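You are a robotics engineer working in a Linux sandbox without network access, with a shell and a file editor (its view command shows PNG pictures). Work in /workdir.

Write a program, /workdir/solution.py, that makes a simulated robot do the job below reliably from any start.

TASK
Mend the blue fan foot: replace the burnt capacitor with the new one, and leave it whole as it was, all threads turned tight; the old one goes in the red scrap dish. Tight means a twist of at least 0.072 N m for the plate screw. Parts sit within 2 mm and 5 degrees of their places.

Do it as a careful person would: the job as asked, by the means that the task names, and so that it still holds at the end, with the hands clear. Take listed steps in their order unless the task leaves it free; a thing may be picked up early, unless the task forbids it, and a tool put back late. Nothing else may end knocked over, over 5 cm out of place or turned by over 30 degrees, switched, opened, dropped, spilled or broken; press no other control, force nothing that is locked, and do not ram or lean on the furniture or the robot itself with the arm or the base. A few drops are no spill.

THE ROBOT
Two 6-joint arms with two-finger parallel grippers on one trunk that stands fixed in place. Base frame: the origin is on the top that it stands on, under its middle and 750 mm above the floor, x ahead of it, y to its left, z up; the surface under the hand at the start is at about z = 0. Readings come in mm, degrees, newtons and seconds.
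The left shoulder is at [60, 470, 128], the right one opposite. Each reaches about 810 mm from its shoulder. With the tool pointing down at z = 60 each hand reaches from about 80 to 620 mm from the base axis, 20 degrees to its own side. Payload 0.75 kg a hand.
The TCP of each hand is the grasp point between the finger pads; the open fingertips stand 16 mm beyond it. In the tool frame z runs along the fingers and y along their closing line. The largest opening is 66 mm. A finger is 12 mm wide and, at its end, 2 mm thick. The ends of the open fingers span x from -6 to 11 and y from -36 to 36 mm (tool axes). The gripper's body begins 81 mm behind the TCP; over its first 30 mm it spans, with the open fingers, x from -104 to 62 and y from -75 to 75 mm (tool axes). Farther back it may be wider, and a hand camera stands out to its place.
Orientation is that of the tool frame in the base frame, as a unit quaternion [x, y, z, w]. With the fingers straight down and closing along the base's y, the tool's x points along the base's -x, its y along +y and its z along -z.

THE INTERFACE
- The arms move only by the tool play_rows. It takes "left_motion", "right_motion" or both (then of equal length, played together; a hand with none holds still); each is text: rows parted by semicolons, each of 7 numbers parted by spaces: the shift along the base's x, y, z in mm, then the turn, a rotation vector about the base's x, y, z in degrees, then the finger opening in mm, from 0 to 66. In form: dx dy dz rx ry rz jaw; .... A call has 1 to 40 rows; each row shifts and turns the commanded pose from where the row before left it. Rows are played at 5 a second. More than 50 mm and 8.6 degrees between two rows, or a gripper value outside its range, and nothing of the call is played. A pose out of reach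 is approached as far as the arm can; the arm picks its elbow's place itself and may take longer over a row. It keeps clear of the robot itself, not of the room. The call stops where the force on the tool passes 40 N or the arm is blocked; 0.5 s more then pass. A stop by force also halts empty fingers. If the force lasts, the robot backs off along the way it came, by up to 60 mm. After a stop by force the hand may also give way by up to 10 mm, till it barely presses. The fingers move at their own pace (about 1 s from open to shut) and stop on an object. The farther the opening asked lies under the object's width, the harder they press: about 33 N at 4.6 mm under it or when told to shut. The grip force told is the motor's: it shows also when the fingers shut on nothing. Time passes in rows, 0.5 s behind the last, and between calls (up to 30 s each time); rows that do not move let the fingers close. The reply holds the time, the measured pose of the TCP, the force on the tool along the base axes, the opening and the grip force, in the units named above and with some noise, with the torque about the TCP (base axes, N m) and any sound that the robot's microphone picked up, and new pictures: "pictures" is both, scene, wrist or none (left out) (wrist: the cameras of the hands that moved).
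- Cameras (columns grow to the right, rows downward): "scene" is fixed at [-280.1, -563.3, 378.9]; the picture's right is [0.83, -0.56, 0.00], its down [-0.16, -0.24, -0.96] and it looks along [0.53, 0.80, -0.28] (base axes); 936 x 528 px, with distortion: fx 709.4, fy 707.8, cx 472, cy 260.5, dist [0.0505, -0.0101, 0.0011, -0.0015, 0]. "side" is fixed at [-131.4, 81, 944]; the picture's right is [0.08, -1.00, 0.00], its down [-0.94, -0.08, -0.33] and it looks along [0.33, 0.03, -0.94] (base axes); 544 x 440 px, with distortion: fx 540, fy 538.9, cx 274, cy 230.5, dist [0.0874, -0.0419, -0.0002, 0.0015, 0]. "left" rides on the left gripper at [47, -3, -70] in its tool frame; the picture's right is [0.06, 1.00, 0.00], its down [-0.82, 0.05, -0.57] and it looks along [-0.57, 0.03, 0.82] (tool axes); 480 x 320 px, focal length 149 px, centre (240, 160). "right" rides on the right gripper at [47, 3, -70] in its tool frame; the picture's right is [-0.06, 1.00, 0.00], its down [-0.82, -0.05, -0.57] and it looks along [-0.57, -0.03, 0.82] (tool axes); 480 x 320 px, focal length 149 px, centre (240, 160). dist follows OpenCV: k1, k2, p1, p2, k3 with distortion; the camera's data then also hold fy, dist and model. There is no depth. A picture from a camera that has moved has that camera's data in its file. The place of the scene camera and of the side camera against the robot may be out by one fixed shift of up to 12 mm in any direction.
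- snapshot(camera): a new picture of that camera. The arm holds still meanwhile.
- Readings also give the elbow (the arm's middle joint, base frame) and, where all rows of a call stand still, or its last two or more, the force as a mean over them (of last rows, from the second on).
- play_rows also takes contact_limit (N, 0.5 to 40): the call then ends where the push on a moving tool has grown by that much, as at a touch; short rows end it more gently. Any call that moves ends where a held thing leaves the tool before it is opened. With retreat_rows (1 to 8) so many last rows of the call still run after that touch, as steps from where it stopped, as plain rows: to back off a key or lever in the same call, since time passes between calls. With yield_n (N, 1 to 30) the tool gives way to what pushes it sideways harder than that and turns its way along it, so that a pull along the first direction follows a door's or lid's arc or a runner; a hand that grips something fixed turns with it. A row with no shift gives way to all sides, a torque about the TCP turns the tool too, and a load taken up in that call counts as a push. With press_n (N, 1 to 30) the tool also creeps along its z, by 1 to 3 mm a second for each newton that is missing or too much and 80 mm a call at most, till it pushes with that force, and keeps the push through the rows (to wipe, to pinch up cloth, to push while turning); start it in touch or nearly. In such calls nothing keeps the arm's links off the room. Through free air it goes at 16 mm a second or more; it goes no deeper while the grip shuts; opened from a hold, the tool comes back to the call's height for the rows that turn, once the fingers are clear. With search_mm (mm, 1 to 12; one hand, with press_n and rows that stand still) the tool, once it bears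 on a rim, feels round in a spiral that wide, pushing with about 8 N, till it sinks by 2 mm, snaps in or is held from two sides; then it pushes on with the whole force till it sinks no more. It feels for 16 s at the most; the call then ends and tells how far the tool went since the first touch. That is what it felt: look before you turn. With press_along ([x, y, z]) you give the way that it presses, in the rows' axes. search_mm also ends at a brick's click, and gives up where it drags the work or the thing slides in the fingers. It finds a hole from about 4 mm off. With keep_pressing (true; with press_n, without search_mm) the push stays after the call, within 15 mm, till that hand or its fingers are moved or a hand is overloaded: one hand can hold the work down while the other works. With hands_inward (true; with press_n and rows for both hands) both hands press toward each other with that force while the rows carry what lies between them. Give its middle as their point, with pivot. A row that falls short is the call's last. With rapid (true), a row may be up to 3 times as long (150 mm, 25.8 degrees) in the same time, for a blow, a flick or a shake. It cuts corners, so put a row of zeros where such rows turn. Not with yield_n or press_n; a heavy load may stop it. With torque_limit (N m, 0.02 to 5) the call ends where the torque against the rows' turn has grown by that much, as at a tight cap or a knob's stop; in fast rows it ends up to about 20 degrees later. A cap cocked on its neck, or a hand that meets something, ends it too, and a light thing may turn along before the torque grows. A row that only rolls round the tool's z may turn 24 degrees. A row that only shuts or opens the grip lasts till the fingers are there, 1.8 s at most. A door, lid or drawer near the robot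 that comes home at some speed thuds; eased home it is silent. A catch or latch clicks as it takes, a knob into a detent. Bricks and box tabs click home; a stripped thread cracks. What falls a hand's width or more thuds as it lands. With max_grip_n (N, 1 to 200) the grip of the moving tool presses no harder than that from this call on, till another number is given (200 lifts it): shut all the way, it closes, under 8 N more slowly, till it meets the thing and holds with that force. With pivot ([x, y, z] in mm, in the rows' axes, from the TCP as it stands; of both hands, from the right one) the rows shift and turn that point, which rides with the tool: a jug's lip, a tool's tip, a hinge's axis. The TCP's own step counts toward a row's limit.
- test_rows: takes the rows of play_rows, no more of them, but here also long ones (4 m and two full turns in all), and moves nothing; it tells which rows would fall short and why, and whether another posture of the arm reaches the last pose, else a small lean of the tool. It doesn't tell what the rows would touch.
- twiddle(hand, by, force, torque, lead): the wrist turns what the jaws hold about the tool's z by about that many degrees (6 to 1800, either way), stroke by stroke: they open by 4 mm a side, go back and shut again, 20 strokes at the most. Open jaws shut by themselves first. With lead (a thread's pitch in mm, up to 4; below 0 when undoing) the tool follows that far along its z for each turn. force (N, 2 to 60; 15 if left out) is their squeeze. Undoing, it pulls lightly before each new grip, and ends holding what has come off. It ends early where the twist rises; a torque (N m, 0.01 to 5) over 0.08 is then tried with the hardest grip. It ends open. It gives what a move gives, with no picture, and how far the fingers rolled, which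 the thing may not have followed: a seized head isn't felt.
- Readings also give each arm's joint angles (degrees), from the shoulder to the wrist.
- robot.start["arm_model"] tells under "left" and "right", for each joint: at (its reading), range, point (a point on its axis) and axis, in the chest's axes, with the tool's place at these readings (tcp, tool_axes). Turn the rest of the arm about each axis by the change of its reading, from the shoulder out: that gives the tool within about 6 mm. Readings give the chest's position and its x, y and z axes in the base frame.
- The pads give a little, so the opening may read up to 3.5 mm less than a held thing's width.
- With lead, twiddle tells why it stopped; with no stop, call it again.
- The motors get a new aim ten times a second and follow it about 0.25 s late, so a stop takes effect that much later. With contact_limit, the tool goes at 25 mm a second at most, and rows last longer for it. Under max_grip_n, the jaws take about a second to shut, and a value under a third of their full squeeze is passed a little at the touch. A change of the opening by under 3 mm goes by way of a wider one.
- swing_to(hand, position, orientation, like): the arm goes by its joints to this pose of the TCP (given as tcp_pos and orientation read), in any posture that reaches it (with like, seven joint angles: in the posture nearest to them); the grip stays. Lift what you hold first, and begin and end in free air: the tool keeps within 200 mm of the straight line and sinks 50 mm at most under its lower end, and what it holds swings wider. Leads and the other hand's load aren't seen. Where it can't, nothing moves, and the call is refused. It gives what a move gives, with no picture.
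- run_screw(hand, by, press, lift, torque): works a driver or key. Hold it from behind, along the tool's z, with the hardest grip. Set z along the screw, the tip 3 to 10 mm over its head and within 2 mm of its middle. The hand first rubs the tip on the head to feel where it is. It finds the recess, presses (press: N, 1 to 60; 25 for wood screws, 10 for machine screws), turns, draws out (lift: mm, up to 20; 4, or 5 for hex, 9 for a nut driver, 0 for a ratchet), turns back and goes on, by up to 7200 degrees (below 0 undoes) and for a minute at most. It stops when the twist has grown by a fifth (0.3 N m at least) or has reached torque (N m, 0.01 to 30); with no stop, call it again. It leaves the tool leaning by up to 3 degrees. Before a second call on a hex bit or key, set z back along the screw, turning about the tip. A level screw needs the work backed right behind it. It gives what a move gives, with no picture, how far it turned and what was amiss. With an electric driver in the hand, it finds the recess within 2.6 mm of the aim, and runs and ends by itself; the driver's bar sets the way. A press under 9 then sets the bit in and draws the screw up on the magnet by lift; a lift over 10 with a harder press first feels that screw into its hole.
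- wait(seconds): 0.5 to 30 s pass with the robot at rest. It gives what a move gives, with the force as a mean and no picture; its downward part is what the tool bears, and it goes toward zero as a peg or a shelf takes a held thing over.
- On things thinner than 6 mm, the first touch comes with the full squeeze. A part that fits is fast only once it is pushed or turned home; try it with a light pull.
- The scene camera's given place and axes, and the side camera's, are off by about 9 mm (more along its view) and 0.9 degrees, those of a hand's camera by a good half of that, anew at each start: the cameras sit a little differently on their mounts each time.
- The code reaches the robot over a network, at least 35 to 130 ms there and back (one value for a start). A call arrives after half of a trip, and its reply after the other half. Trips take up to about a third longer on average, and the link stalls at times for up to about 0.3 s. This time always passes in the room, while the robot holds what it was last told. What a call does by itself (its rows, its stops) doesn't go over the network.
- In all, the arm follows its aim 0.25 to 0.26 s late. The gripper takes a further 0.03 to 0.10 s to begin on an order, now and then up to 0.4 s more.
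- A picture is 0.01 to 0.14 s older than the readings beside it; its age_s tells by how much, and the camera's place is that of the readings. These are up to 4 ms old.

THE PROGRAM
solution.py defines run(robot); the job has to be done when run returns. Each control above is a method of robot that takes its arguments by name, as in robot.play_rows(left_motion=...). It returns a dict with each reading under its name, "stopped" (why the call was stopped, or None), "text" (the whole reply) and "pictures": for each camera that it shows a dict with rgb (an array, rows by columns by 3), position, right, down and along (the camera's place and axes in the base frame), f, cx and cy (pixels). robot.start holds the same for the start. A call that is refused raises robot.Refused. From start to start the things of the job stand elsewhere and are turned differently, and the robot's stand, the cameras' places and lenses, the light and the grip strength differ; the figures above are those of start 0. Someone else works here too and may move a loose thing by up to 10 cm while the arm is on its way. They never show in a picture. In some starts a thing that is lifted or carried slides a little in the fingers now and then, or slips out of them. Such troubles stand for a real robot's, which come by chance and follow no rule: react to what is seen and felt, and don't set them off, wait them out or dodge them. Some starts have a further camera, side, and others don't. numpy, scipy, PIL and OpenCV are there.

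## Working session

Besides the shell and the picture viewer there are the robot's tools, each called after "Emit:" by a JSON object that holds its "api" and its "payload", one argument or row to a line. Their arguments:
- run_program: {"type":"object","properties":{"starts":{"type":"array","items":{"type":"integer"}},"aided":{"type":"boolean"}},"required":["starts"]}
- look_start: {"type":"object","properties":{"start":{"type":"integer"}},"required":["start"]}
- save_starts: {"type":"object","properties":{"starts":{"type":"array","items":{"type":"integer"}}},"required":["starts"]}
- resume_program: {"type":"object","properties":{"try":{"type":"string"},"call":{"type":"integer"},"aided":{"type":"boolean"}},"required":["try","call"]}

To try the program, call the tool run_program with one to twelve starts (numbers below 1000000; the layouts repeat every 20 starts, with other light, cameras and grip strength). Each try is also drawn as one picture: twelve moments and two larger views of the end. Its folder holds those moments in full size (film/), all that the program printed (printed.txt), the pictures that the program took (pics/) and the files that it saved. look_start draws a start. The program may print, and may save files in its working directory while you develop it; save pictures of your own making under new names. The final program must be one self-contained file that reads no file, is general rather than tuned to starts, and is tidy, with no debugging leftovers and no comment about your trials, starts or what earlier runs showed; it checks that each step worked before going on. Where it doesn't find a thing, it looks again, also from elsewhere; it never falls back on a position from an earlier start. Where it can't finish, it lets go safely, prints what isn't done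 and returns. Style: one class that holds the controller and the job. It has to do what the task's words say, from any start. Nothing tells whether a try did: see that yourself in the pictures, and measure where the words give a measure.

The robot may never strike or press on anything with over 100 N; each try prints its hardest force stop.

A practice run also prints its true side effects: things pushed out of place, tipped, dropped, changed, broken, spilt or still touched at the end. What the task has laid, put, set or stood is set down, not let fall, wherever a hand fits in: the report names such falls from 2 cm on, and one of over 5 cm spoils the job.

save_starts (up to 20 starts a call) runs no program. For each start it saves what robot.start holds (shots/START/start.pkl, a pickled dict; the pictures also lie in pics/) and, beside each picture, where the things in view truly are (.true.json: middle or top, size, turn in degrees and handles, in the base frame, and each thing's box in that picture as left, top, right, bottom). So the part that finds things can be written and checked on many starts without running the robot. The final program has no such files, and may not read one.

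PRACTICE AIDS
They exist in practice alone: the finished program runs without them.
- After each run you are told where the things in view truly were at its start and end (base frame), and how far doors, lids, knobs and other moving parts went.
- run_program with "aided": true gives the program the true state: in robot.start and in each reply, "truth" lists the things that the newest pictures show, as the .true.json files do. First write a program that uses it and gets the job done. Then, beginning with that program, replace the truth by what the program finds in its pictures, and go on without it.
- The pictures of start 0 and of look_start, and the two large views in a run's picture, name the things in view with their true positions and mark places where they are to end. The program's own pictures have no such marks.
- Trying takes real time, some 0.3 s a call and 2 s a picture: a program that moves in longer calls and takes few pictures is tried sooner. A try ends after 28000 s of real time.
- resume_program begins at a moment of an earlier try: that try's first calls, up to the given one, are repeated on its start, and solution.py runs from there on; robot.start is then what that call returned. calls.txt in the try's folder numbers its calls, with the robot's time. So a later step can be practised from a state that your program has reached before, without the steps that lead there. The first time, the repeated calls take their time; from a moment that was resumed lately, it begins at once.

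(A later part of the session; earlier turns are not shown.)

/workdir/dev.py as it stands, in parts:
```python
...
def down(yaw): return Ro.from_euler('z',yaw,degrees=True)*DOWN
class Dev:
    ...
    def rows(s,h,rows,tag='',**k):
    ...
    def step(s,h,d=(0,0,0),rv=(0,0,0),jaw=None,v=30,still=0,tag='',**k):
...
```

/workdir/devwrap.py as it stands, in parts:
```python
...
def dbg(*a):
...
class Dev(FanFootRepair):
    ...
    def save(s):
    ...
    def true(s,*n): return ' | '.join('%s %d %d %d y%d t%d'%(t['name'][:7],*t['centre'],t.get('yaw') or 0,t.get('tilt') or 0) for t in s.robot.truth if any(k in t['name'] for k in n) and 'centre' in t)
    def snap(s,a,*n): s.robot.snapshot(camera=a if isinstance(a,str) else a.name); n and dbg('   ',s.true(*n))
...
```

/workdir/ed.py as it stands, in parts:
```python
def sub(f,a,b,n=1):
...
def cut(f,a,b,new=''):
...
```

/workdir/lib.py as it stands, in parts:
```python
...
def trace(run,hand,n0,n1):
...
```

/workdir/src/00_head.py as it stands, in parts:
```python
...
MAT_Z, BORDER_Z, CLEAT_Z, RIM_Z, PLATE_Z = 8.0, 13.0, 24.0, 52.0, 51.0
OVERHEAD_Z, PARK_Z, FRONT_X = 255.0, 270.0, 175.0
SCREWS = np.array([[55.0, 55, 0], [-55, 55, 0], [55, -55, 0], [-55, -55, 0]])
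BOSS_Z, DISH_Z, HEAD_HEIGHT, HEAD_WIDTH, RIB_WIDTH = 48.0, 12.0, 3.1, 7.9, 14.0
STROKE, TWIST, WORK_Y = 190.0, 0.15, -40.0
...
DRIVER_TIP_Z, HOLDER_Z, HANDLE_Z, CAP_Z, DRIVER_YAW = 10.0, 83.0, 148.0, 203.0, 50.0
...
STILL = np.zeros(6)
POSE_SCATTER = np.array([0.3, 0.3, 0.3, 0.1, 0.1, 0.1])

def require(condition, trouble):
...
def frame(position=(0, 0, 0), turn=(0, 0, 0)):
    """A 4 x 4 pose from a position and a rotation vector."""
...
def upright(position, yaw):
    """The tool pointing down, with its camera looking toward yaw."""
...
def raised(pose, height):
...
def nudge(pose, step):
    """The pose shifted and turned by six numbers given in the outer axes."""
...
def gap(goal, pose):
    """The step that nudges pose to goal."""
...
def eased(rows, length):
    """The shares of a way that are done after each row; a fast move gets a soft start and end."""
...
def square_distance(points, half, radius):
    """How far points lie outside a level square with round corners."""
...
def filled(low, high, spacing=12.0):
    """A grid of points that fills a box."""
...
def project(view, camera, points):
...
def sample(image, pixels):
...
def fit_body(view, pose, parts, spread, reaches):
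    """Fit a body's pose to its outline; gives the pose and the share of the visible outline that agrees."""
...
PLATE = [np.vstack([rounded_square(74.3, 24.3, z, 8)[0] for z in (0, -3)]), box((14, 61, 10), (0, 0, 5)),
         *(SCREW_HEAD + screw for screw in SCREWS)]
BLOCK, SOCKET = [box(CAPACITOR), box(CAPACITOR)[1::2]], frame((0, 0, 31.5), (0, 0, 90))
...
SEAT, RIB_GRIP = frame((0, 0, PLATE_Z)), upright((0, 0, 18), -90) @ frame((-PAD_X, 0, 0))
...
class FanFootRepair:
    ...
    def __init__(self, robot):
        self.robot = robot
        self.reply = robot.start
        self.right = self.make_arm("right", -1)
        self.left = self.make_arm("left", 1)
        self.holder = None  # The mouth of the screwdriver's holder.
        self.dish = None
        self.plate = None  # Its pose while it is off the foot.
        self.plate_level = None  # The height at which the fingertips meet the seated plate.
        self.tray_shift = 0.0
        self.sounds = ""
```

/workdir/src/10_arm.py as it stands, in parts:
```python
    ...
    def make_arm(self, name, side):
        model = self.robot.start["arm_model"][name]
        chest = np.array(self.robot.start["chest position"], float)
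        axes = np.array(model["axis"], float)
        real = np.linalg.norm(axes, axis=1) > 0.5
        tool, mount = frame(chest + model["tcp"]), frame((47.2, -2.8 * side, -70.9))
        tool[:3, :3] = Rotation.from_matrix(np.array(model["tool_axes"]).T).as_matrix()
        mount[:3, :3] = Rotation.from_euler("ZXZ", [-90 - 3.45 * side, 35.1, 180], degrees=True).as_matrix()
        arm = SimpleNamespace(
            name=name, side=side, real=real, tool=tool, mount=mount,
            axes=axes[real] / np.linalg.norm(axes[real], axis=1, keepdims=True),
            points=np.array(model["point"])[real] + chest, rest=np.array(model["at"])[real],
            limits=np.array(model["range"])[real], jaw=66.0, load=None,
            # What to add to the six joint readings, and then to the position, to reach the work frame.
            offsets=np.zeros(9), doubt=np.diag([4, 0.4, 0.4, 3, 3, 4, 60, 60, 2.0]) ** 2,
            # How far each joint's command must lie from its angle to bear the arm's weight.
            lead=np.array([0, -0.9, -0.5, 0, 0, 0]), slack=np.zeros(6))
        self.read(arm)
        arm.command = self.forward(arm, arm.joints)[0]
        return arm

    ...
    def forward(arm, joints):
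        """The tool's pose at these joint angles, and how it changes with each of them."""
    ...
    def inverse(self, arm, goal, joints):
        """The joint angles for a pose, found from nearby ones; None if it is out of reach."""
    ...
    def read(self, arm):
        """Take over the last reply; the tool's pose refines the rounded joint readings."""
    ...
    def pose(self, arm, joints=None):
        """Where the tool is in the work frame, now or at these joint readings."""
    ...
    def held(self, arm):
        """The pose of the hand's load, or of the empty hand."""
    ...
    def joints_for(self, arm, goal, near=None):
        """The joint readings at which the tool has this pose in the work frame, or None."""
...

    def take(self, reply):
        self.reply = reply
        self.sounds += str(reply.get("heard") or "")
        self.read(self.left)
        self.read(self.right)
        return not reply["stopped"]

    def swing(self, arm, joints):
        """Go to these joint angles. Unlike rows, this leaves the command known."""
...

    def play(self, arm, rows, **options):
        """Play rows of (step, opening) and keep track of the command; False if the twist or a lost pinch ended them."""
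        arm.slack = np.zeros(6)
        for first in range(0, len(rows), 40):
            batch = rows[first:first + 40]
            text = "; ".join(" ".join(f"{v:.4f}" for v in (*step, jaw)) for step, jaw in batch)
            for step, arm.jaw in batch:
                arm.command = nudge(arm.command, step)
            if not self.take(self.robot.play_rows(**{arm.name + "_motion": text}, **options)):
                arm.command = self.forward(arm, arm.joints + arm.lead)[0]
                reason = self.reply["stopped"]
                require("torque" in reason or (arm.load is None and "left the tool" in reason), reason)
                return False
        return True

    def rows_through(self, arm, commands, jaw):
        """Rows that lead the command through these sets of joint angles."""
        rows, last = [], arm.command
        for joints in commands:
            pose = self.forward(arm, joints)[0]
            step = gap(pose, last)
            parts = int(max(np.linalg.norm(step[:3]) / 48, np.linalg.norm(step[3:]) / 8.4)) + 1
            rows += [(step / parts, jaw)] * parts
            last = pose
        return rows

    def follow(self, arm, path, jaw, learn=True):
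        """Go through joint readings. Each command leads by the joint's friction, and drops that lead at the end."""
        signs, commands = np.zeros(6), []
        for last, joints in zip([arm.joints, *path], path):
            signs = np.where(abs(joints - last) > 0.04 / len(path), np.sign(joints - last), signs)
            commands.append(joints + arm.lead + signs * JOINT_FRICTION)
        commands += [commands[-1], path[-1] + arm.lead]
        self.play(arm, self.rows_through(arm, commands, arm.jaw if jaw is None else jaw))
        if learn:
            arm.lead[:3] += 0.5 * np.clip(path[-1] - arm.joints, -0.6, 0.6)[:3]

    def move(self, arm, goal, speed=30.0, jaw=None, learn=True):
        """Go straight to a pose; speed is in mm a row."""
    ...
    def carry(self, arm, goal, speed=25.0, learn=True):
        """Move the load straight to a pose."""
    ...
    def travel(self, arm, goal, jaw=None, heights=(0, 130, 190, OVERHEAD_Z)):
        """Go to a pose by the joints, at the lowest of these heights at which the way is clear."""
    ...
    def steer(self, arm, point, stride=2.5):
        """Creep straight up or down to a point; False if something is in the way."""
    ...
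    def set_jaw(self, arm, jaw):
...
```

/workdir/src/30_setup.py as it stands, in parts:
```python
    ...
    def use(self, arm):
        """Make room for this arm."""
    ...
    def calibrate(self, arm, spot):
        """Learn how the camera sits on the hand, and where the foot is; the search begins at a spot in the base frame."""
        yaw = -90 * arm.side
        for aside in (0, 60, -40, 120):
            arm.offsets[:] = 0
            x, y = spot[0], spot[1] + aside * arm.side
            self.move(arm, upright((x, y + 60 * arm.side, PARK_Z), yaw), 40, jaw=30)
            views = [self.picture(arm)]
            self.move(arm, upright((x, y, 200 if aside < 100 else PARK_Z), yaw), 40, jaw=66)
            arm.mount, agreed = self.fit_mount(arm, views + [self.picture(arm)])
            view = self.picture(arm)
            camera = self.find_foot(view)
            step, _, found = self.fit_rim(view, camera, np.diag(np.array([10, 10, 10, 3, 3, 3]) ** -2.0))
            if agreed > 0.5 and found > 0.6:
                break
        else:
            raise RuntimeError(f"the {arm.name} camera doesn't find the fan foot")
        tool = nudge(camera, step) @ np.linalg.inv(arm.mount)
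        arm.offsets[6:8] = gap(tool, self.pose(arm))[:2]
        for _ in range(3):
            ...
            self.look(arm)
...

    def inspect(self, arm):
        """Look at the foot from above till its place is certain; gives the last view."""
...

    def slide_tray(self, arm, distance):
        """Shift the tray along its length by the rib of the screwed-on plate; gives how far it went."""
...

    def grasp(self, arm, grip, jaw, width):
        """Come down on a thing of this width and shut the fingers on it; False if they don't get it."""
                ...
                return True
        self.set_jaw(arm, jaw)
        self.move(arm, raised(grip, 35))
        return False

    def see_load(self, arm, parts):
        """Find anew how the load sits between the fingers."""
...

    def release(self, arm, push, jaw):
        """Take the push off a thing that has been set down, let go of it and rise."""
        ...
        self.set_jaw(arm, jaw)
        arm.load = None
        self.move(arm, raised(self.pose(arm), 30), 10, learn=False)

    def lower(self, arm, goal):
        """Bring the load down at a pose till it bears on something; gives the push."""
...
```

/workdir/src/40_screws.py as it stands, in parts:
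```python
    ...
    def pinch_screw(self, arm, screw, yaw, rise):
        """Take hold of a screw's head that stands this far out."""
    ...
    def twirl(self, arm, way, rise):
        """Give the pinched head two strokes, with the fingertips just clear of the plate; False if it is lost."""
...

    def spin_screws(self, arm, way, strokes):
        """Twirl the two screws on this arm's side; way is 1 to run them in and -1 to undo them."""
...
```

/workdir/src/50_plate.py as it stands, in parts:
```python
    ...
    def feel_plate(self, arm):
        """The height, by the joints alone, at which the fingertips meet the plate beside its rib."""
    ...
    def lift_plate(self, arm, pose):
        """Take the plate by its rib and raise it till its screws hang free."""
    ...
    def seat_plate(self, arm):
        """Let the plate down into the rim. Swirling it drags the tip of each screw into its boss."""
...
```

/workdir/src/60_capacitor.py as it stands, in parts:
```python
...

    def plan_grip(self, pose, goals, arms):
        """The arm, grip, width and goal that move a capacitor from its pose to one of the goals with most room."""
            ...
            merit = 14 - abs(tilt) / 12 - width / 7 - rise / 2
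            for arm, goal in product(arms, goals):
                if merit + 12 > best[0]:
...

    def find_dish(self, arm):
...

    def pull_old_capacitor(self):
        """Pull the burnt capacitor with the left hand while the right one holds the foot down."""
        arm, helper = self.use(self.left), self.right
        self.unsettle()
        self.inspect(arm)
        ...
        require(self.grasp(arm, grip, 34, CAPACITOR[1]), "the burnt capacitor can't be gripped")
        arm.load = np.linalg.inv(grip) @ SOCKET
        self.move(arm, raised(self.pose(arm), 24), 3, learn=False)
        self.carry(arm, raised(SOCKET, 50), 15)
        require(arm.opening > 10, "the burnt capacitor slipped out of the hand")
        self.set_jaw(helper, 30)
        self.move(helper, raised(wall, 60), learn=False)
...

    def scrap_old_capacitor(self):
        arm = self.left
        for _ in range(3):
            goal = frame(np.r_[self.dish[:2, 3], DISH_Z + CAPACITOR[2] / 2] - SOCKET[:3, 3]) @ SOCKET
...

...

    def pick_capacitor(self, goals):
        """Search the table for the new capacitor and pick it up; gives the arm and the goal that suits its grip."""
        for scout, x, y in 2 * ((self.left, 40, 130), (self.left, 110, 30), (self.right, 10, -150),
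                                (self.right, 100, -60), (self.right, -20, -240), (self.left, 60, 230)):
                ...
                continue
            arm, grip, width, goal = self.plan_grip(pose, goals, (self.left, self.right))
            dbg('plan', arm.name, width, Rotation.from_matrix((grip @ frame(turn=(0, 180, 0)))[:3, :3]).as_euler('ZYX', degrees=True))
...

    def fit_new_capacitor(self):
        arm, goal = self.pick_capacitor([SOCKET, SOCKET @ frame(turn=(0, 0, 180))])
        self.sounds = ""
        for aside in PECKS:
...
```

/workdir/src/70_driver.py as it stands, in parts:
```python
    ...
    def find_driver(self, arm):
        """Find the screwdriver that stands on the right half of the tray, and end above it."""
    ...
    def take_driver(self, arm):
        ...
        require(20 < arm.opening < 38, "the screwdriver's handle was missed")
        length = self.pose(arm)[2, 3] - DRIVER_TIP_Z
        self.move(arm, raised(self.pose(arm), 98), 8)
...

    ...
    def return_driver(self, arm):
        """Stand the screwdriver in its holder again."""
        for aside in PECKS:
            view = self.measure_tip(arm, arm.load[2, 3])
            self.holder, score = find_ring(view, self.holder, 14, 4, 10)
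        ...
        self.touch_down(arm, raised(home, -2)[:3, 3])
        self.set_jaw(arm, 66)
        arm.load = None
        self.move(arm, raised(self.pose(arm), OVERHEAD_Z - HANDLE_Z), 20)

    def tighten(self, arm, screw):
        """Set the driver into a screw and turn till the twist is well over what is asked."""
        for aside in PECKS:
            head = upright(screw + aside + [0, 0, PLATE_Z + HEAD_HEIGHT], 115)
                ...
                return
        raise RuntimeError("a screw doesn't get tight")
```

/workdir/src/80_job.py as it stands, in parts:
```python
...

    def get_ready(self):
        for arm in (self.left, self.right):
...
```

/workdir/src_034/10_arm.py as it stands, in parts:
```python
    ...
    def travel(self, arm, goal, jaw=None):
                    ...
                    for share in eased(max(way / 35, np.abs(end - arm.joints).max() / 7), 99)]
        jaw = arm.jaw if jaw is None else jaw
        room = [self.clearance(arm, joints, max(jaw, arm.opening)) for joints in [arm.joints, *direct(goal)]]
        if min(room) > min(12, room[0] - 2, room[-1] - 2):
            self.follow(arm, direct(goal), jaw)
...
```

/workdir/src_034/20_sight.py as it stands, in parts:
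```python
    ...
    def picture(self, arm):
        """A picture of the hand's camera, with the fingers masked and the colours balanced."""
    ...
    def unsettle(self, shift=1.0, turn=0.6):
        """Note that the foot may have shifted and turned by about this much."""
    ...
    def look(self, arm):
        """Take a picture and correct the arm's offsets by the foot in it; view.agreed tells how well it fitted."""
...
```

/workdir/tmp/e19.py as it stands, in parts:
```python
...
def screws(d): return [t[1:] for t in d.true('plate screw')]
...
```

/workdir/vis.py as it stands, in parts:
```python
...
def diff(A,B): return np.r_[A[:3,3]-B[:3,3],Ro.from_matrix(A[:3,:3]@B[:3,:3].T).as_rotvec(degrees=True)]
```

View /workdir/tmp/m.png

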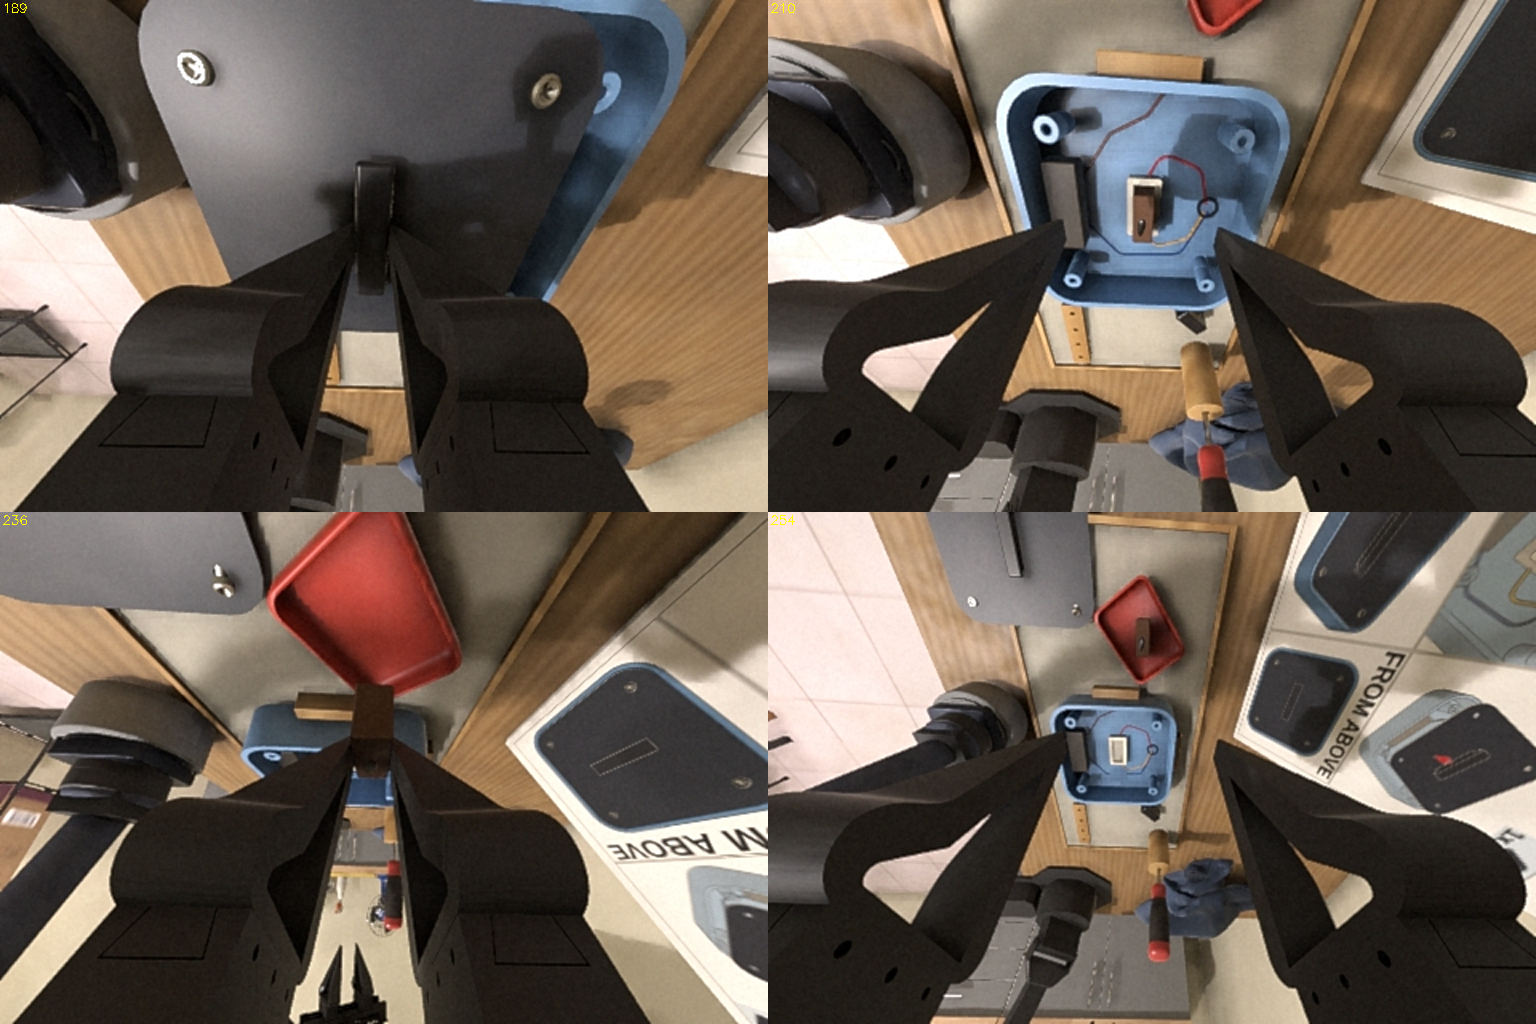

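```bash
cd /workdir && cat > tmp/sag.py <<'E'
import re,glob,sys,numpy as np,collections
D=collections.defaultdict(list)
for f in sum([glob.glob(f'runs/{r}_start*/moves.txt') for r in sys.argv[1:]],[]):
    prev=None
    for l in open(f):
        a=[np.array(x.split(),float) for x in re.findall(r'\[([^\]]*)\]',l)]
        n,h=l.split()[:2]
        key=(h,int(round(a[0][0]/40))*40,int(round(a[0][1]/50))*50,int(round(a[0][2]/10))*10)
        D[key].append(a[1][:3])
for k in sorted(D):
    e=np.array(D[k])
    if len(e)>=3 and np.abs(e).max()>5: print(k,len(e),'mean',e.mean(0).round(1),'min',e.min(0).round(1),'max',e.max(0).round(1))
E
./py tmp/sag.py 035 036; cat > tmp/x.py <<'E'
from lib import *
for r,j,a in trace('036_start261','left',183,191):
    if r['call'][0]=='play_rows':
        J=np.array(r['left_joint angles'])[a.real]
        print(r['n'],J,'cmd',j.inverse(a,a.command,J)-J,a.lead[:3], r['left_tcp_pos'])
        if r['n']==189: print(r['call'][1])
E
./py tmp/x.py
```

```text
('left', -80, 250, 90) 29 mean [ 0.2 -0.   1.4] min [-0.8 -3.8 -2.6] max [1.3 3.  5.3]
('left', -40, 0, 90) 21 mean [ 0.1  0.3 -8.4] min [ -1.3  -2.4 -10.2] max [ 1.8  2.6 -5. ]
('left', 0, -150, 70) 7 mean [ 9.1  8.7 -3.8] min [ 0.1  0.  -5.2] max [11.6 11.7  0. ]
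('left', 0, -100, 70) 52 mean [ 8.9  8.5 -3.2] min [-0.1 -0.1 -5.3] max [12.9 12.2  0.1]
('left', 0, -100, 90) 10 mean [-0.1  1.  -6.6] min [-0.9  0.  -8.4] max [ 0.4  2.6 -2.9]
('left', 0, -50, 70) 104 mean [ 7.3  9.  -2.5] min [-0.2 -0.5 -5.2] max [12.8 12.4  0.1]
('left', 0, -50, 90) 13 mean [-0.2  0.2 -5.6] min [-0.6 -1.  -6.7] max [ 0.2  1.7 -4.1]
('left', 0, 0, 70) 45 mean [ 1.9  5.1 -1.5] min [-4.3 -9.  -5.7] max [ 4.9 13.9  3.4]
('left', 0, 0, 80) 94 mean [ 0.5 -0.3  0.8] min [-1.7 -3.4 -4.5] max [3.4 2.8 7.5]
('left', 0, 0, 90) 96 mean [-0.   0.5 -5.2] min [ -2.3  -3.2 -13.6] max [3.1 2.9 4.4]
('left', 0, 0, 100) 59 mean [-0.  -0.1 -2.5] min [-3.1 -3.3 -7.6] max [1.2 2.6 5.7]
('left', 0, 0, 110) 6 mean [ 0.6 -1.3  3.1] min [ 0.4 -2.3 -1.4] max [ 0.8 -0.1  5.5]
('left', 0, 50, 70) 22 mean [-4.7 -7.2  0.7] min [ -8.2 -10.5  -0.1] max [ 0.2 -0.   2. ]
('left', 0, 200, 170) 10 mean [ 0.8 -0.4  4.4] min [-0.3 -1.1  3.4] max [1.6 0.4 5.7]
('left', 0, 300, 270) 3 mean [-0.8  0.8  4.6] min [-3.   0.5  3.7] max [0.5 1.  5.9]
('left', 0, 400, 270) 17 mean [-1.5  1.8  3.8] min [-3.2 -0.1  2.6] max [1.7 3.2 5.3]
('left', 40, 400, 270) 13 mean [-0.4  1.1  4.4] min [-2.2 -1.3  2.7] max [4.1 2.6 6.8]
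('left', 80, 200, 100) 3 mean [ 1.9 -1.2  4.7] min [ 0.  -1.5  3.8] max [ 4.1 -0.7  6. ]
('right', -80, -50, 50) 10 mean [0.9 3.2 4.3] min [-1.8  2.7  2.8] max [2.5 4.6 5.4]
('right', -40, -50, 100) 46 mean [ 0.1 -0.8 -1.3] min [-1.7 -2.9 -5.8] max [2.1 1.3 0.6]
('right', 0, -300, 270) 49 mean [-0.7 -0.9  2.9] min [-6.2 -3.  -0.3] max [ 1.3  4.4 24. ]
('right', 0, -200, 50) 4 mean [-1.6 -6.4  6.1] min [-10.6 -22.   -0.6] max [ 2.7 -0.2 13.6]
('right', 0, -200, 100) 5 mean [-2.9 -6.3  7.2] min [ -9.9 -21.8  -1.2] max [ 3.8  3.9 16.2]
('right', 0, 0, 70) 7 mean [ 0.3  0.9 -0.4] min [-0.9 -0.2 -5.6] max [1.4 2.4 2.3]
('right', 40, 50, 210) 7 mean [ 0.4  0.7 -4.3] min [-0.6 -0.7 -7.1] max [ 1.9  2.1 -1.3]
('right', 160, -50, 100) 4 mean [-0.5 -0.7 -3. ] min [-1.1 -2.5 -5.5] max [ 0.5  1.  -0.2]
('right', 200, -350, 270) 12 mean [-1.5 -1.6  3.7] min [-2.5 -3.   2. ] max [ 0.8 -0.2  5.2]
183 [ 76.00  37.90  61.80   1.30  79.20 -10.60] cmd [ 0.19 -0.77 -2.22 -0.05  1.29  0.14] [-0.02 -0.98 -0.65] [184.3, -46.1, 78.2]
184 [ 76.00  37.90  61.10   1.30  80.00 -10.60] cmd [ 0.20 -0.86 -2.13 -0.05  1.19  0.17] [-0.02 -0.98 -0.65] [184.2, -46.0, 81.2]
185 [ 76.00  37.90  60.80   1.30  80.60 -10.60] cmd [ 0.21 -0.87 -2.44 -0.06  1.21  0.19] [-0.02 -0.98 -0.65] [184.1, -45.7, 83.0]
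186 [ 76.00  37.90  60.00   1.30  81.30 -10.60] cmd [ 0.22 -1.00 -1.93 -0.06  0.94  0.21] [-0.02 -0.98 -0.65] [184.3, -46.6, 86.9]
187 [ 76.00  37.90  59.60   1.30  81.80 -10.60] cmd [ 0.22 -1.00 -1.53 -0.06  0.44  0.21] [-0.02 -0.98 -0.65] [184.2, -46.6, 89.0]
188 [ 76.00  37.90  59.60   1.30  81.80 -10.60] cmd [ 2.47 -2.33  1.48 -0.04 -1.28  2.28] [-0.02 -0.98 -0.65] [184.2, -46.7, 89.1]
189 [78.30 37.60 61.60  1.30 80.30 -8.70] cmd [ 0.17 -2.03 -0.52 -0.04  0.22  0.38] [ 0.08 -1.28 -0.60] [162.8, -47.9, 81.3]
{'left_motion': '-4.1279 2.4156 -1.7717 0.1382 0.0871 -0.1119 0.0000; -5.4446 -0.2659 0.3333 -0.1041 -0.0023 -0.0458 0.0000; -7.6100 -0.3415 0.4748 -0.1378 -0.0516 -0.0714 0.0000; -4.6668 -0.2269 0.2885 -0.0890 -0.0018 -0.0400 0.0000; -2.1779 -0.1056 0.1350 -0.0414 -0.0008 -0.0187 0.0000; -0.9333 -0.0443 0.0578 -0.0177 -0.0003 -0.0080 0.0000; 0.0000 0.0000 0.0000 0.0000 0.0000 0.0000 0.0000; 3.2186 -0.4495 -3.0566 0.2331 0.0872 0.1543 0.0000'}
191 [ 86.10  -7.70 125.80   1.30  60.20  -1.00] cmd [-0.03 -0.79 -0.67 -0.03  0.07  0.18] [ 0.04 -1.01 -0.63] [75.9, 181.1, 92.5]
```

```bash
cd /workdir && cat > tmp/tilt.py <<'E'
from lib import *
import pickle
for run in sorted(sum([glob.glob(f'runs/{r}_start*') for r in sys.argv[1:]],[])):
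    L=pickle.load(open(run+'/log.pkl','rb')); out=[]; last=None
    for r in L[1:]:
        T=r.get('truth') or []
        P=[t for t in T if 'bottom' in t['name']]
        if not P or P[0]['centre'][2]>40: continue
        c=np.array(P[0]['centre']); S=[t for t in T if t['name']=='plate screw']
        if not S: continue
        m=max(t.get('tilt') or 0 for t in S); s='%d:%d'%(c[2],m)
        if s!=last and (c[2]<26): out.append(s)
        last=s
    if out: print(run[5:],' '.join(out))
E
./py tmp/tilt.py 034 035 036
```

```text
034_start200 24:3 22:3 20:4 20:11 20:31 20:0 20:31 21:6 23:1 25:1
034_start201 23:3 21:3 20:2 20:1 20:0
034_start218 25:1 22:1 20:0 23:1 24:1 25:1
034_start222 25:1 23:1 20:0 20:27 23:0
034_start223 25:2 24:1 21:2 20:1 20:0 20:4 20:7 20:27
034_start225 25:2 23:1 20:1 20:5 20:25 20:32
034_start229 25:1 23:1 20:0 20:2 20:27 20:28 20:30 20:31 20:0 20:31 20:17 22:17 25:1
034_start234 25:1 23:1 20:1 21:3 20:5 20:0 20:4 20:30 20:21 22:15 24:1
034_start239 24:2 23:2 21:2 20:1 20:0 21:23 24:1 25:1
035_start241 25:1 23:1 21:1 20:6 21:20 20:21 20:22 20:21 20:26 20:27 20:32 20:18 22:13 25:1
035_start243 24:0 24:1 23:1 22:1 21:1 20:1 20:0 20:29 22:6 25:1
035_start246 25:2 23:2 21:4 21:7 21:5 20:17 20:21 20:18 20:20 20:21 20:22 20:20 21:1 23:1 24:1
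035_start247 25:1 23:1 20:1 20:9 20:30 20:29 20:30
035_start248 25:1 23:1 20:0 20:31 20:32
035_start250 25:1 23:1 20:6 20:0 20:1 20:29 20:31 20:2 23:1 25:1
035_start253 24:1 23:1 20:27 20:23 20:21 20:19 20:18 20:19 20:0
035_start255 25:1 23:1 20:0 20:26 20:27 20:30 20:31 20:32 21:19 23:7 24:1
035_start256 25:1 24:1 22:1 20:1 20:0 20:27 22:1
035_start257 24:1 22:1 21:13 21:0 20:1 20:0 20:15 21:23 24:1
036_start260 24:48 22:48 20:48 20:47 23:47 25:47
036_start261 25:1 23:1 21:1 20:7 20:5 20:8 20:31 20:23 23:3 25:1
036_start262 25:0 24:0 22:5 21:27 20:13 20:19 20:18 20:2 23:1 25:1
036_start263 25:1 24:1 22:1 20:0 20:26 20:28 23:1
036_start264 25:1 22:1 21:10 21:18 20:19 20:17 20:18 20:21 20:2 23:1 24:1
036_start268 24:1 21:1 20:33 20:30 20:32 20:5 23:4 25:1
036_start269 25:1 23:1 21:1 20:13 20:12 20:1 20:5 20:23 20:0 20:31 24:1 25:1
036_start274 25:1 23:1 20:1 20:5 20:24 20:28 20:11 22:1 24:1
036_start277 25:2 23:2 22:2 22:1 21:1 21:2 20:4 20:12 20:26 20:31 20:30 22:9 24:1
036_start279 25:1 20:1 20:0 20:27 20:32 20:31 20:15 23:11
```

```bash
cd /workdir && cat ed.py && rm -rf src_036 && cp -r src src_036 && cat > tmp/e1.py <<'E'
from ed import *
sub('00_head.py','OVERHEAD_Z, PARK_Z, FRONT_X = 255.0, 270.0, 175.0','CARRY_Z, OVERHEAD_Z, PARK_Z, FRONT_X = 82.0, 255.0, 270.0, 175.0')
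sub('00_head.py','''POSE_SCATTER =''','''FIRST_DOUBT = np.array([4, 0.4, 0.4, 3, 3, 4, 60, 60, 2.0])
POSE_SCATTER =''')
sub('00_head.py','''        self.tray_shift = 0.0
''','''        self.home_y = None  # Where the foot stood at first, in the base frame.
        self.slip = None  # The two ends of the way on which a load was lost.
''')
sub('10_arm.py','jaw=66.0, load=None,','''jaw=66.0,
            # The pose of the load in the tool's frame, and its pose where it was taken.
            load=None, origin=None,''')
sub('10_arm.py','doubt=np.diag([4, 0.4, 0.4, 3, 3, 4, 60, 60, 2.0]) ** 2','doubt=np.diag(FIRST_DOUBT ** 2)')
cut('10_arm.py','    def play(','    def rows_through','''    def play(self, arm, rows, **options):
        """Play rows of (step, opening) and keep track of the command; False if a twist or a lost pinch ends them."""
        arm.slack = np.zeros(6)
        for first in range(0, len(rows), 40):
            batch, before = rows[first:first + 40], self.held(arm)
            text = "; ".join(" ".join(f"{v:.4f}" for v in (*step, jaw)) for step, jaw in batch)
            for step, arm.jaw in batch:
                arm.command = nudge(arm.command, step)
            stop = self.take(self.robot.play_rows(**{arm.name + "_motion": text}, **options))
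            if stop:
                arm.command = self.forward(arm, arm.joints + arm.lead)[0]
            if arm.load is not None and (arm.opening < 6 or "left the tool" in stop):
                self.slip, arm.load = np.array([before[:3, 3], self.held(arm)[:3, 3]]), None
                raise RuntimeError(f"the load slipped out of the {arm.name} hand")
            if stop:
                require("torque" in stop or "left the tool" in stop, stop)
                return False
        return True

    def shift(self, arm, way):
        """Shift the command as it stands, so that the arm goes on bearing its load and doesn't dip."""
        shares = np.diff(eased(np.linalg.norm(way) / 8, 99), prepend=0)
        self.play(arm, [(share * np.r_[way, 0, 0, 0], arm.jaw) for share in shares])

''')
sub('10_arm.py','''    def take(self, reply):
''','''    def take(self, reply):
        """Take over a reply; gives the reason why its call was stopped, if it was."""
''')
sub('10_arm.py','return not reply["stopped"]','return reply["stopped"] or ""')
sub('10_arm.py','''        self.play(arm, self.rows_through(arm, commands, arm.jaw if jaw is None else jaw))
''','''        jaw = arm.jaw if jaw is None else jaw
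        require(any(self.play(arm, self.rows_through(arm, commands, jaw)) for _ in range(2)), "a move was cut short")
''')
sub('30_setup.py','''            arm.offsets[:] = 0
''','''            arm.offsets, arm.doubt = np.zeros(9), np.diag(FIRST_DOUBT ** 2)
''')
cut('30_setup.py','    def slide_tray(','    def grasp(','''    def foot_place(self):
        """Where the foot stands in the base frame."""
        return self.forward(self.left, self.joints_for(self.left, SEAT @ RIB_GRIP))[0][:2, 3]

    def slide_tray(self, y):
        """Shift the tray along its length, by the plate's rib, till the foot stands at this y of the base frame."""
        arm = self.use(self.left)
        self.unsettle()
        self.inspect(arm)
        distance = y - self.foot_place()[1]
        require(self.grasp(arm, SEAT @ RIB_GRIP, 34, RIB_WIDTH), "the plate's rib can't be gripped")
        goal, lead = self.pose(arm), np.sign(distance) * np.array([3.0, 8, 0])
        count = int(abs(distance) / 15) + 2
        for _ in range(count):
            before, goal = self.pose(arm), frame((0, distance / count, 0)) @ goal
            self.move(arm, frame(lead) @ goal, 8, learn=False)
            lead = np.clip(lead + 0.7 * gap(goal, self.pose(arm))[:3], [-10, -16, -2], [10, 16, 2])
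            moved = gap(self.pose(arm), before)[:3] * [1, 1, 0]
            for each in (self.left.offsets[6:], self.right.offsets[6:], goal[:3, 3]):
                each -= moved
            if arm.opening < 6:
                break
        self.move(arm, self.pose(arm), learn=False)
        self.set_jaw(arm, 34)
        self.move(arm, raised(self.pose(arm), 25))
        self.unsettle(4, 2)
        self.inspect(arm)
        require(abs(y - self.foot_place()[1]) < 15, "the tray didn't go the whole way")

''')
sub('30_setup.py','''    def see_load(''','''    def hold(self, arm, pose):
        """Note that the hand has gripped a thing with this pose."""
        arm.load, arm.origin, self.slip = np.linalg.inv(self.pose(arm)) @ pose, pose, None

    def see_load(''')
sub('30_setup.py','''        self.set_jaw(arm, jaw)
        arm.load = None
''','''        arm.load = None
        self.set_jaw(arm, jaw)
''')
cut('40_screws.py','    def spin_screws(',None,'''    def spin_screw(self, screw, way, strokes):
        """Twirl a screw with the hand on its side; way is 1 to run it in and -1 to undo it."""
        arm = self.use(self.left if screw[1] > 0 else self.right)
        rises = [np.clip(0.3 * (done if way < 0 else 10 - done), 0, 1.5) - 0.4 for done in strokes[::2]]
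        for _ in range(8):
            self.pinch_screw(arm, screw, -20 * arm.side - way * STROKE / 2, rises[0])
            while rises and self.twirl(arm, way, rises[0]):
                rises.pop(0)
            self.set_jaw(arm, 22 if arm.opening > 2 else 0)
            self.move(arm, raised(self.pose(arm), 30), learn=False)
            self.swing(arm, arm.joints)
            if len(rises) <= (way > 0):
                return
        raise RuntimeError("a screw keeps slipping out of the fingers")

''')
E
python3 - <<'E'
import re
print(open('/workdir/ed.py').read())
E
```

```text
def sub(f,a,b,n=1):
    p='/workdir/src/'+f; s=open(p).read(); assert s.count(a)>=1,(f,a); s=s.replace(a,b) if n==0 else s.replace(a,b,n); open(p,'w').write(s)
def cut(f,a,b,new=''):
    p='/workdir/src/'+f; s=open(p).read(); i=s.index(a); j=s.index(b,i) if b else len(s); open(p,'w').write(s[:i]+new+s[j:])
def sub(f,a,b,n=1):
    p='/workdir/src/'+f; s=open(p).read(); assert s.count(a)>=1,(f,a); s=s.replace(a,b) if n==0 else s.replace(a,b,n); open(p,'w').write(s)
def cut(f,a,b,new=''):
    p='/workdir/src/'+f; s=open(p).read(); i=s.index(a); j=s.index(b,i) if b else len(s); open(p,'w').write(s[:i]+new+s[j:])
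```

```bash
cd /workdir && python3 - <<'E'
s=open('tmp/e1.py').read()
i=s.index("        goal, lead = self.pose(arm), np.sign(distance)"); j=s.index("        self.unsettle(4, 2)")
s=s[:i]+'''        start, lead = self.pose(arm), np.sign(distance) * np.array([3.0, 8, 0])
        for share in np.linspace(0, 1, int(abs(distance) / 15) + 3)[1:]:
            goal = frame((0, share * distance, 0)) @ start
            self.move(arm, frame(lead) @ goal, 8, learn=False)
            lead = np.clip(lead + 0.7 * gap(goal, self.pose(arm))[:3], [-10, -16, -2], [10, 16, 2])
            if arm.opening < 6:
                break
        for each in (self.right, self.left):
            each.offsets[6:8] -= gap(self.pose(arm), start)[:2]
        self.move(arm, self.pose(arm), learn=False)
        self.set_jaw(arm, 34)
        self.move(arm, raised(self.pose(arm), 25))
'''+s[j:]
s=s.replace('''    def hold(self, arm, pose):
        """Note that the hand has gripped a thing with this pose."""
        arm.load, arm.origin, self.slip = np.linalg.inv(self.pose(arm)) @ pose, pose, None
''','''    def hold(self, arm, grip):
        """Note that the hand has taken a load; grip is the tool's pose in the load's frame."""
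        arm.load = np.linalg.inv(grip)
        arm.origin, self.slip = self.held(arm), None
''')
s+='''
cut('50_plate.py','    def lift_plate(','    def seat_plate(',\'\'\'    def grip_plate(self, arm, pose):
        require(self.grasp(arm, pose @ RIB_GRIP, 34, RIB_WIDTH), "the plate's rib can't be gripped")
        self.hold(arm, RIB_GRIP)

    def free_plate(self, arm):
        """Lift the plate out of its seat and aside; False if the foot's rim comes along."""
        self.unsettle()
        self.inspect(arm)
        self.grip_plate(arm, SEAT)
        self.steer(arm, raised(self.held(arm), 12)[:3, 3], 3)
        self.shift(arm, (-17, 0, 2))
        view = self.picture(arm)
        rim = sample(view.blue, project(view, view.camera, filled((70, 0, RIM_Z), (86, 40, RIM_Z), 1))).mean()
        dbg('#%d' % self.robot.n, 'rim', rim, self.held(arm)[:3, 3], arm.force, self.true('blue fan'))
        if rim < 0.18:
            self.shift(arm, (17, 0, -2))
            self.seat_plate(arm)
        return arm.load is not None

    def see_plate(self, arm, guesses):
        """Fit the plate from each of these poses; False if none of them leads to it."""
        view, spread = self.picture(arm), (8, 8, 5, 4, 4, 4)
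        fits = [fit_body(view, guess, PLATE[:2], spread, (10, 6, 4, 2.5, 1.5)) for guess in guesses]
        pose, agreed = max(fits, key=lambda fit: fit[1])
        dbg('#%d' % self.robot.n, 'plate %.2f' % agreed, gap(pose, np.eye(4)), self.true('bottom', 'blue fan'))
        if agreed > 0.55:
            self.plate = pose
        return agreed > 0.55

    def find_plate(self, arm, ends):
        """Search for the plate along a stretch; it may lie on the foot, lean on it or lie beside it."""
        guesses = [lying_plate(spot) for spot in filled((*ends.min(0)[:2] - 30, 0), (*ends.max(0)[:2] + 30, 0), 20)[::2]]
        for aside in ((0, 30), (40, 70), (-40, 0)):
            self.travel(arm, upright((*ends.mean(0)[:2] + aside, 190), -90), 66, [190])
            if self.see_plate(arm, guesses):
                return
        raise RuntimeError("the plate isn't found")

    def approach_plate(self, arm):
        """Bring the hand over the loose plate and see just where it lies."""
        if self.slip is not None:
            self.find_plate(arm, self.slip)
        for _ in range(2):
            self.travel(arm, self.plate @ frame((0, 20, 70)) @ RIB_GRIP, 66)
            if self.see_plate(arm, [self.plate]):
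                break
            self.find_plate(arm, self.plate[:3, 3] + [[-70], [70]])
        if np.abs(gap(self.plate, SEAT)[:2]).max() < 3:
            self.plate = self.slip = None

    def pick_plate(self, arm):
        """Take the plate if it is off its seat, and lift it till its screws hang free."""
        if arm.load is None and (self.plate is not None or self.slip is not None):
            self.approach_plate(arm)
            if self.plate is not None:
                self.grip_plate(arm, self.plate)
                self.steer(arm, raised(self.held(arm), 12)[:3, 3], 3)

    def carry_plate(self, arm, goal):
        """Bring the plate over a place, high enough for its screws to clear the rim."""
        self.shift(arm, (0, 0, CARRY_Z - self.held(arm)[2, 3]))
        self.see_load(arm, PLATE)
        self.carry(arm, raised(goal, CARRY_Z - goal[2, 3]))
        self.see_load(arm, PLATE)

\'\'\')
cut('50_plate.py','        self.release(arm, push, 22)\\n\\n    def take_plate_off(',None,\'\'\'        self.plate = None
        self.release(arm, push, 22)

    def take_plate_off(self):
        """Rest the plate across a corner of the tray, where its screws can hang down."""
        arm = self.use(self.left)
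        if self.dish is None:
            self.find_dish(arm)
        self.pick_plate(arm)
        if arm.load is None and not self.free_plate(arm):
            for screw in SCREWS[::-1]:
                self.spin_screw(screw, -1, range(8, 14))
            raise RuntimeError("a screw still held the plate")
        self.plate = frame((-97 * np.sign(self.dish[0, 3]), 232, 16))
        self.carry_plate(arm, self.plate)
        self.release(arm, self.lower(arm, self.plate), 22)

    def put_plate_back(self):
        arm = self.use(self.left)
        if arm.load is None and self.slip is None:
            self.unsettle()
            self.inspect(arm)
            self.move(arm, upright((0, 0, 90), -90), 10)
            self.look(arm)
        self.pick_plate(arm)
        if arm.load is None:
            self.grip_plate(arm, raised(SEAT, 2))
        else:
            self.carry_plate(arm, SEAT)
        self.seat_plate(arm)
        require(self.feel_plate(arm) < self.plate_level + 1.2, "the plate stands proud of its seat")

\'\'\')
sub('00_head.py','def robust_step(',\'\'\'def lying_plate(spot):
    """How the plate comes to lie with its middle at a spot: on the foot, leaning on it or beside it."""
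    out = square_distance(spot, 80, 30)
    if not -5 < out < 70:
        return frame((*spot[:2], RIM_Z + 3 if out < 0 else BORDER_Z + 5))
    away, slope = spot - np.clip(spot, -50, 50), (RIM_Z - BORDER_Z) / (80 + out)
    turn = np.degrees(slope) * np.cross([0, 0, 1], away) / np.linalg.norm(away)
    return frame((*spot[:2], RIM_Z + 3 - slope * out), turn)


def robust_step(\'\'\')
'''
open('tmp/e1.py','w').write(s)
E
PYTHONPATH=. python3 tmp/e1.py && cat > tmp/e2.py <<'E'
from ed import *
sub('60_capacitor.py','''    def pull_old_capacitor(self):
        """Pull the burnt capacitor with the left hand while the right one holds the foot down."""
        arm, helper = self.use(self.left), self.right
''','''    def pull_old_capacitor(self, arm, helper):
        """Pull the burnt capacitor with one hand while the other holds the foot down."""
''')
sub('60_capacitor.py','arm.load = np.linalg.inv(grip) @ SOCKET','self.hold(arm, np.linalg.inv(SOCKET) @ grip)')
sub('60_capacitor.py','''        require(arm.opening > 10, "the burnt capacitor slipped out of the hand")
''','')
sub('60_capacitor.py','''        arm = self.left
        for _ in range(3):''','''        arm = self.use(self.left)
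        if arm.load is None:
            self.pull_old_capacitor(arm, self.right)
        for _ in range(3):''')
sub('60_capacitor.py','''                arm.load = np.linalg.inv(grip)
                self.move(arm, raised(self.pose(arm), 70), 15)
                return arm, goal
''','''                self.hold(arm, grip)
                self.move(arm, raised(self.pose(arm), 70), 15)
                return
''')
sub('60_capacitor.py','''    def pick_capacitor(self, goals):
        """Search the table for the new capacitor and pick it up; gives the arm and the goal that suits its grip."""
''','''    def pick_capacitor(self):
        """Search the table for the new capacitor and pick it up."""
''')
sub('60_capacitor.py','arm, grip, width, goal = self.plan_grip(pose, goals, (self.left, self.right))','arm, grip, width, self.socket = self.plan_grip(pose, [SOCKET, SOCKET @ frame(turn=(0, 0, 180))])')
sub('60_capacitor.py','def plan_grip(self, pose, goals, arms):','def plan_grip(self, pose, goals):')
sub('60_capacitor.py','product(arms, goals)','product((self.left, self.right), goals)')
sub('60_capacitor.py','''        arm, goal = self.pick_capacitor([SOCKET, SOCKET @ frame(turn=(0, 0, 180))])
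''','''        if self.left.load is None and self.right.load is None:
            self.pick_capacitor()
        arm, goal = self.right if self.left.load is None else self.left, self.socket
''')
sub('00_head.py','''        self.dish = None
''','''        self.dish = None
        self.socket = SOCKET  # The way round in which the new capacitor goes in.
''')
cut('70_driver.py','        length = self.pose(arm)[2, 3] - DRIVER_TIP_Z','        view = self.picture(arm)','''        arm.load, arm.origin = frame((0, 0, self.pose(arm)[2, 3] - DRIVER_TIP_Z)), None
        self.move(arm, raised(self.pose(arm), 98), 8)
        self.measure_tip(arm)

    def measure_tip(self, arm):
        """Find the driver's black tip in the hand, against the pale mat."""
        length = arm.load[2, 3]
        self.move(arm, upright((15, -200, 240), DRIVER_YAW))
''')
sub('70_driver.py','self.measure_tip(arm, arm.load[2, 3])','self.measure_tip(arm)')
sub('70_driver.py','''        self.set_jaw(arm, 66)
        arm.load = None
''','''        arm.load = None
        self.set_jaw(arm, 66)
''')
sub('70_driver.py','''    def tighten(self, arm, screw):
        """Set the driver into a screw and turn till the twist is well over what is asked."""
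''','''    def tighten(self, screw):
        """Set the driver into a screw and turn till the twist is well over what is asked."""
        arm = self.use(self.right)
        if arm.load is None:
            self.take_driver(arm)
''')
sub('70_driver.py','''        raise RuntimeError("a screw doesn't get tight")
''','''        self.measure_tip(arm)
        raise RuntimeError("a screw doesn't get tight")

''')
cut('80_job.py','    def get_ready(',None,'''    def draw_tray(self):
        """Find the foot, and slide its tray to where both hands reach all screws."""
        self.recover()
        self.calibrate(self.use(self.left), (175, 35))
        if self.home_y is None:
            self.home_y = self.foot_place()[1]
        self.slide_tray(WORK_Y)
        self.plate_level = self.feel_plate(self.left)

    def ready_right_hand(self):
        self.calibrate(self.use(self.right), self.foot_place() - [0, 15])
        self.find_driver(self.right)

    def empty_hand(self, arm):
        """Put what the hand still holds back where it was taken."""
        if arm.load is not None and arm.origin is None:
            self.return_driver(arm)
        elif arm.load is not None:
            self.travel(arm, raised(arm.origin, 60) @ np.linalg.inv(arm.load))
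            self.release(arm, self.lower(arm, arm.origin), arm.opening + 10)

    def return_tray(self):
        require(self.plate is None and self.slip is None and self.left.load is None, "the job has left things loose")
        if self.home_y is not None:
            self.slide_tray(self.home_y)

    def recover(self):
        """Get both hands into free air, with their commands known."""
        for arm in (self.left, self.right):
            if arm.load is None:
                self.set_jaw(arm, min(arm.opening + 12, 66))
            if self.held(arm)[2, 3] < 95:
                self.shift(arm, (0, 0, 100 - self.held(arm)[2, 3]))
            self.swing(arm, arm.joints)

    def attempt(self, words, action, *arguments):
        """Do one step of the job, several times if need be; False if it doesn't work."""
        for again in range(5):
            try:
                if again:
                    self.recover()
                action(*arguments)
                return True
            except (RuntimeError, self.robot.Refused) as trouble:
                print(f"Trouble with {words}: {trouble}.")
        return False

    def steps(self):
        return [("finding the fan foot", self.draw_tray),
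                ("finding the screwdriver", self.ready_right_hand),
                *(("undoing the screws", self.spin_screw, screw, -1, range(16)) for screw in SCREWS[::-1]),
                ("taking the plate off", self.take_plate_off),
                ("putting the burnt capacitor in the dish", self.scrap_old_capacitor),
                ("fitting the new capacitor", self.fit_new_capacitor),
                ("putting the plate back", self.put_plate_back),
                *(("running the screws in", self.spin_screw, screw, 1, range(12)) for screw in SCREWS),
                *(("tightening the screws", self.tighten, screw) for screw in SCREWS[[2, 1, 0, 3]])]

    def last_steps(self):
        return [*(("putting down what a hand holds", self.empty_hand, arm) for arm in (self.left, self.right)),
                ("sliding the tray back", self.return_tray),
                *(("drawing the hands back", self.park, arm) for arm in (self.left, self.right))]

    def run(self):
        undone = self.steps()
        while undone and self.attempt(*undone[0]):
            undone.pop(0)
        undone += [step for step in self.last_steps() if not self.attempt(*step)]
        if undone:
            print("Not done:", ", ".join(dict.fromkeys(step[0] for step in undone)))
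        else:
            print("The fan foot is mended.")

''')
E
PYTHONPATH=. python3 tmp/e2.py; cat > e.py <<'E'
S=int(os.getcwd().split('start')[-1]) if 'start' in os.getcwd() else 0
def main(d):
    d.stage=getattr(d,'stage',0)
    def wrap_(k,step):
        def f(*a):
            d.stage=k
            try: step[1](*a)
            except Exception:
                dbg('#%d'%d.robot.n,'FAIL',k,' < '.join('%s:%d'%(f.name,f.lineno) for f in traceback.extract_tb(__import__('sys').exc_info()[2])[:0:-1]),traceback.format_exc().split('\n')[-2]); d.snap('scene','plate','capac','blue fan','driver'); d.save(); raise
            d.stage=k+1
            if k in (5,6,7,8,9,13): d.snap('scene'); d.save()
            dbg('#%d'%d.robot.n,'DONE',k,step[1].__name__,d.reply['t'],d.true('plate','capac','blue fan','dish'))
        return (step[0],f,*step[2:])
    A,B=d.steps(),d.last_steps()
    W=[wrap_(k,s) for k,s in enumerate(A+B)]; first=d.stage
    Dev.steps=lambda s: W[first:min(len(A),LAST+1)]
    Dev.last_steps=lambda s: W[max(first,len(A)):LAST+1]
    d.run()
LAST=99
E
./mk.sh e.py; python3 chk.py core.py; sed -n '/the plate$/,$p' src/50_plate.py | head -5; tail -c 300 src/30_setup.py
```

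```text
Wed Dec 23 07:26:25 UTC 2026
undefined dbg in see_load
undefined dbg in feel_plate
undefined dbg in free_plate
undefined dbg in see_plate
undefined dbg in seat_plate
undefined dbg in scrap_old_capacitor
undefined dbg in spot_capacitor
undefined dbg in scout_capacitor
undefined dbg in pick_capacitor
undefined dbg in fit_new_capacitor
undefined dbg in return_driver
undefined dbg in tighten
no attr {'true'} | once []
long [490, 730, 924, 1134, 1255]
    # ------------------------------------------------------------------ the plate

    def feel_plate(self, arm):
        """The height, by the joints alone, at which the fingertips meet the plate beside its rib."""
        grip = SEAT @ RIB_GRIP
10, learn=False)

    def lower(self, arm, goal):
        """Bring the load down at a pose till it bears on something; gives the push."""
        self.carry(arm, raised(goal, 20), 15)
        self.steer(arm, raised(goal, 5)[:3, 3], 3)
        return self.touch_down(arm, raised(goal, -12)[:3, 3], 3)
```

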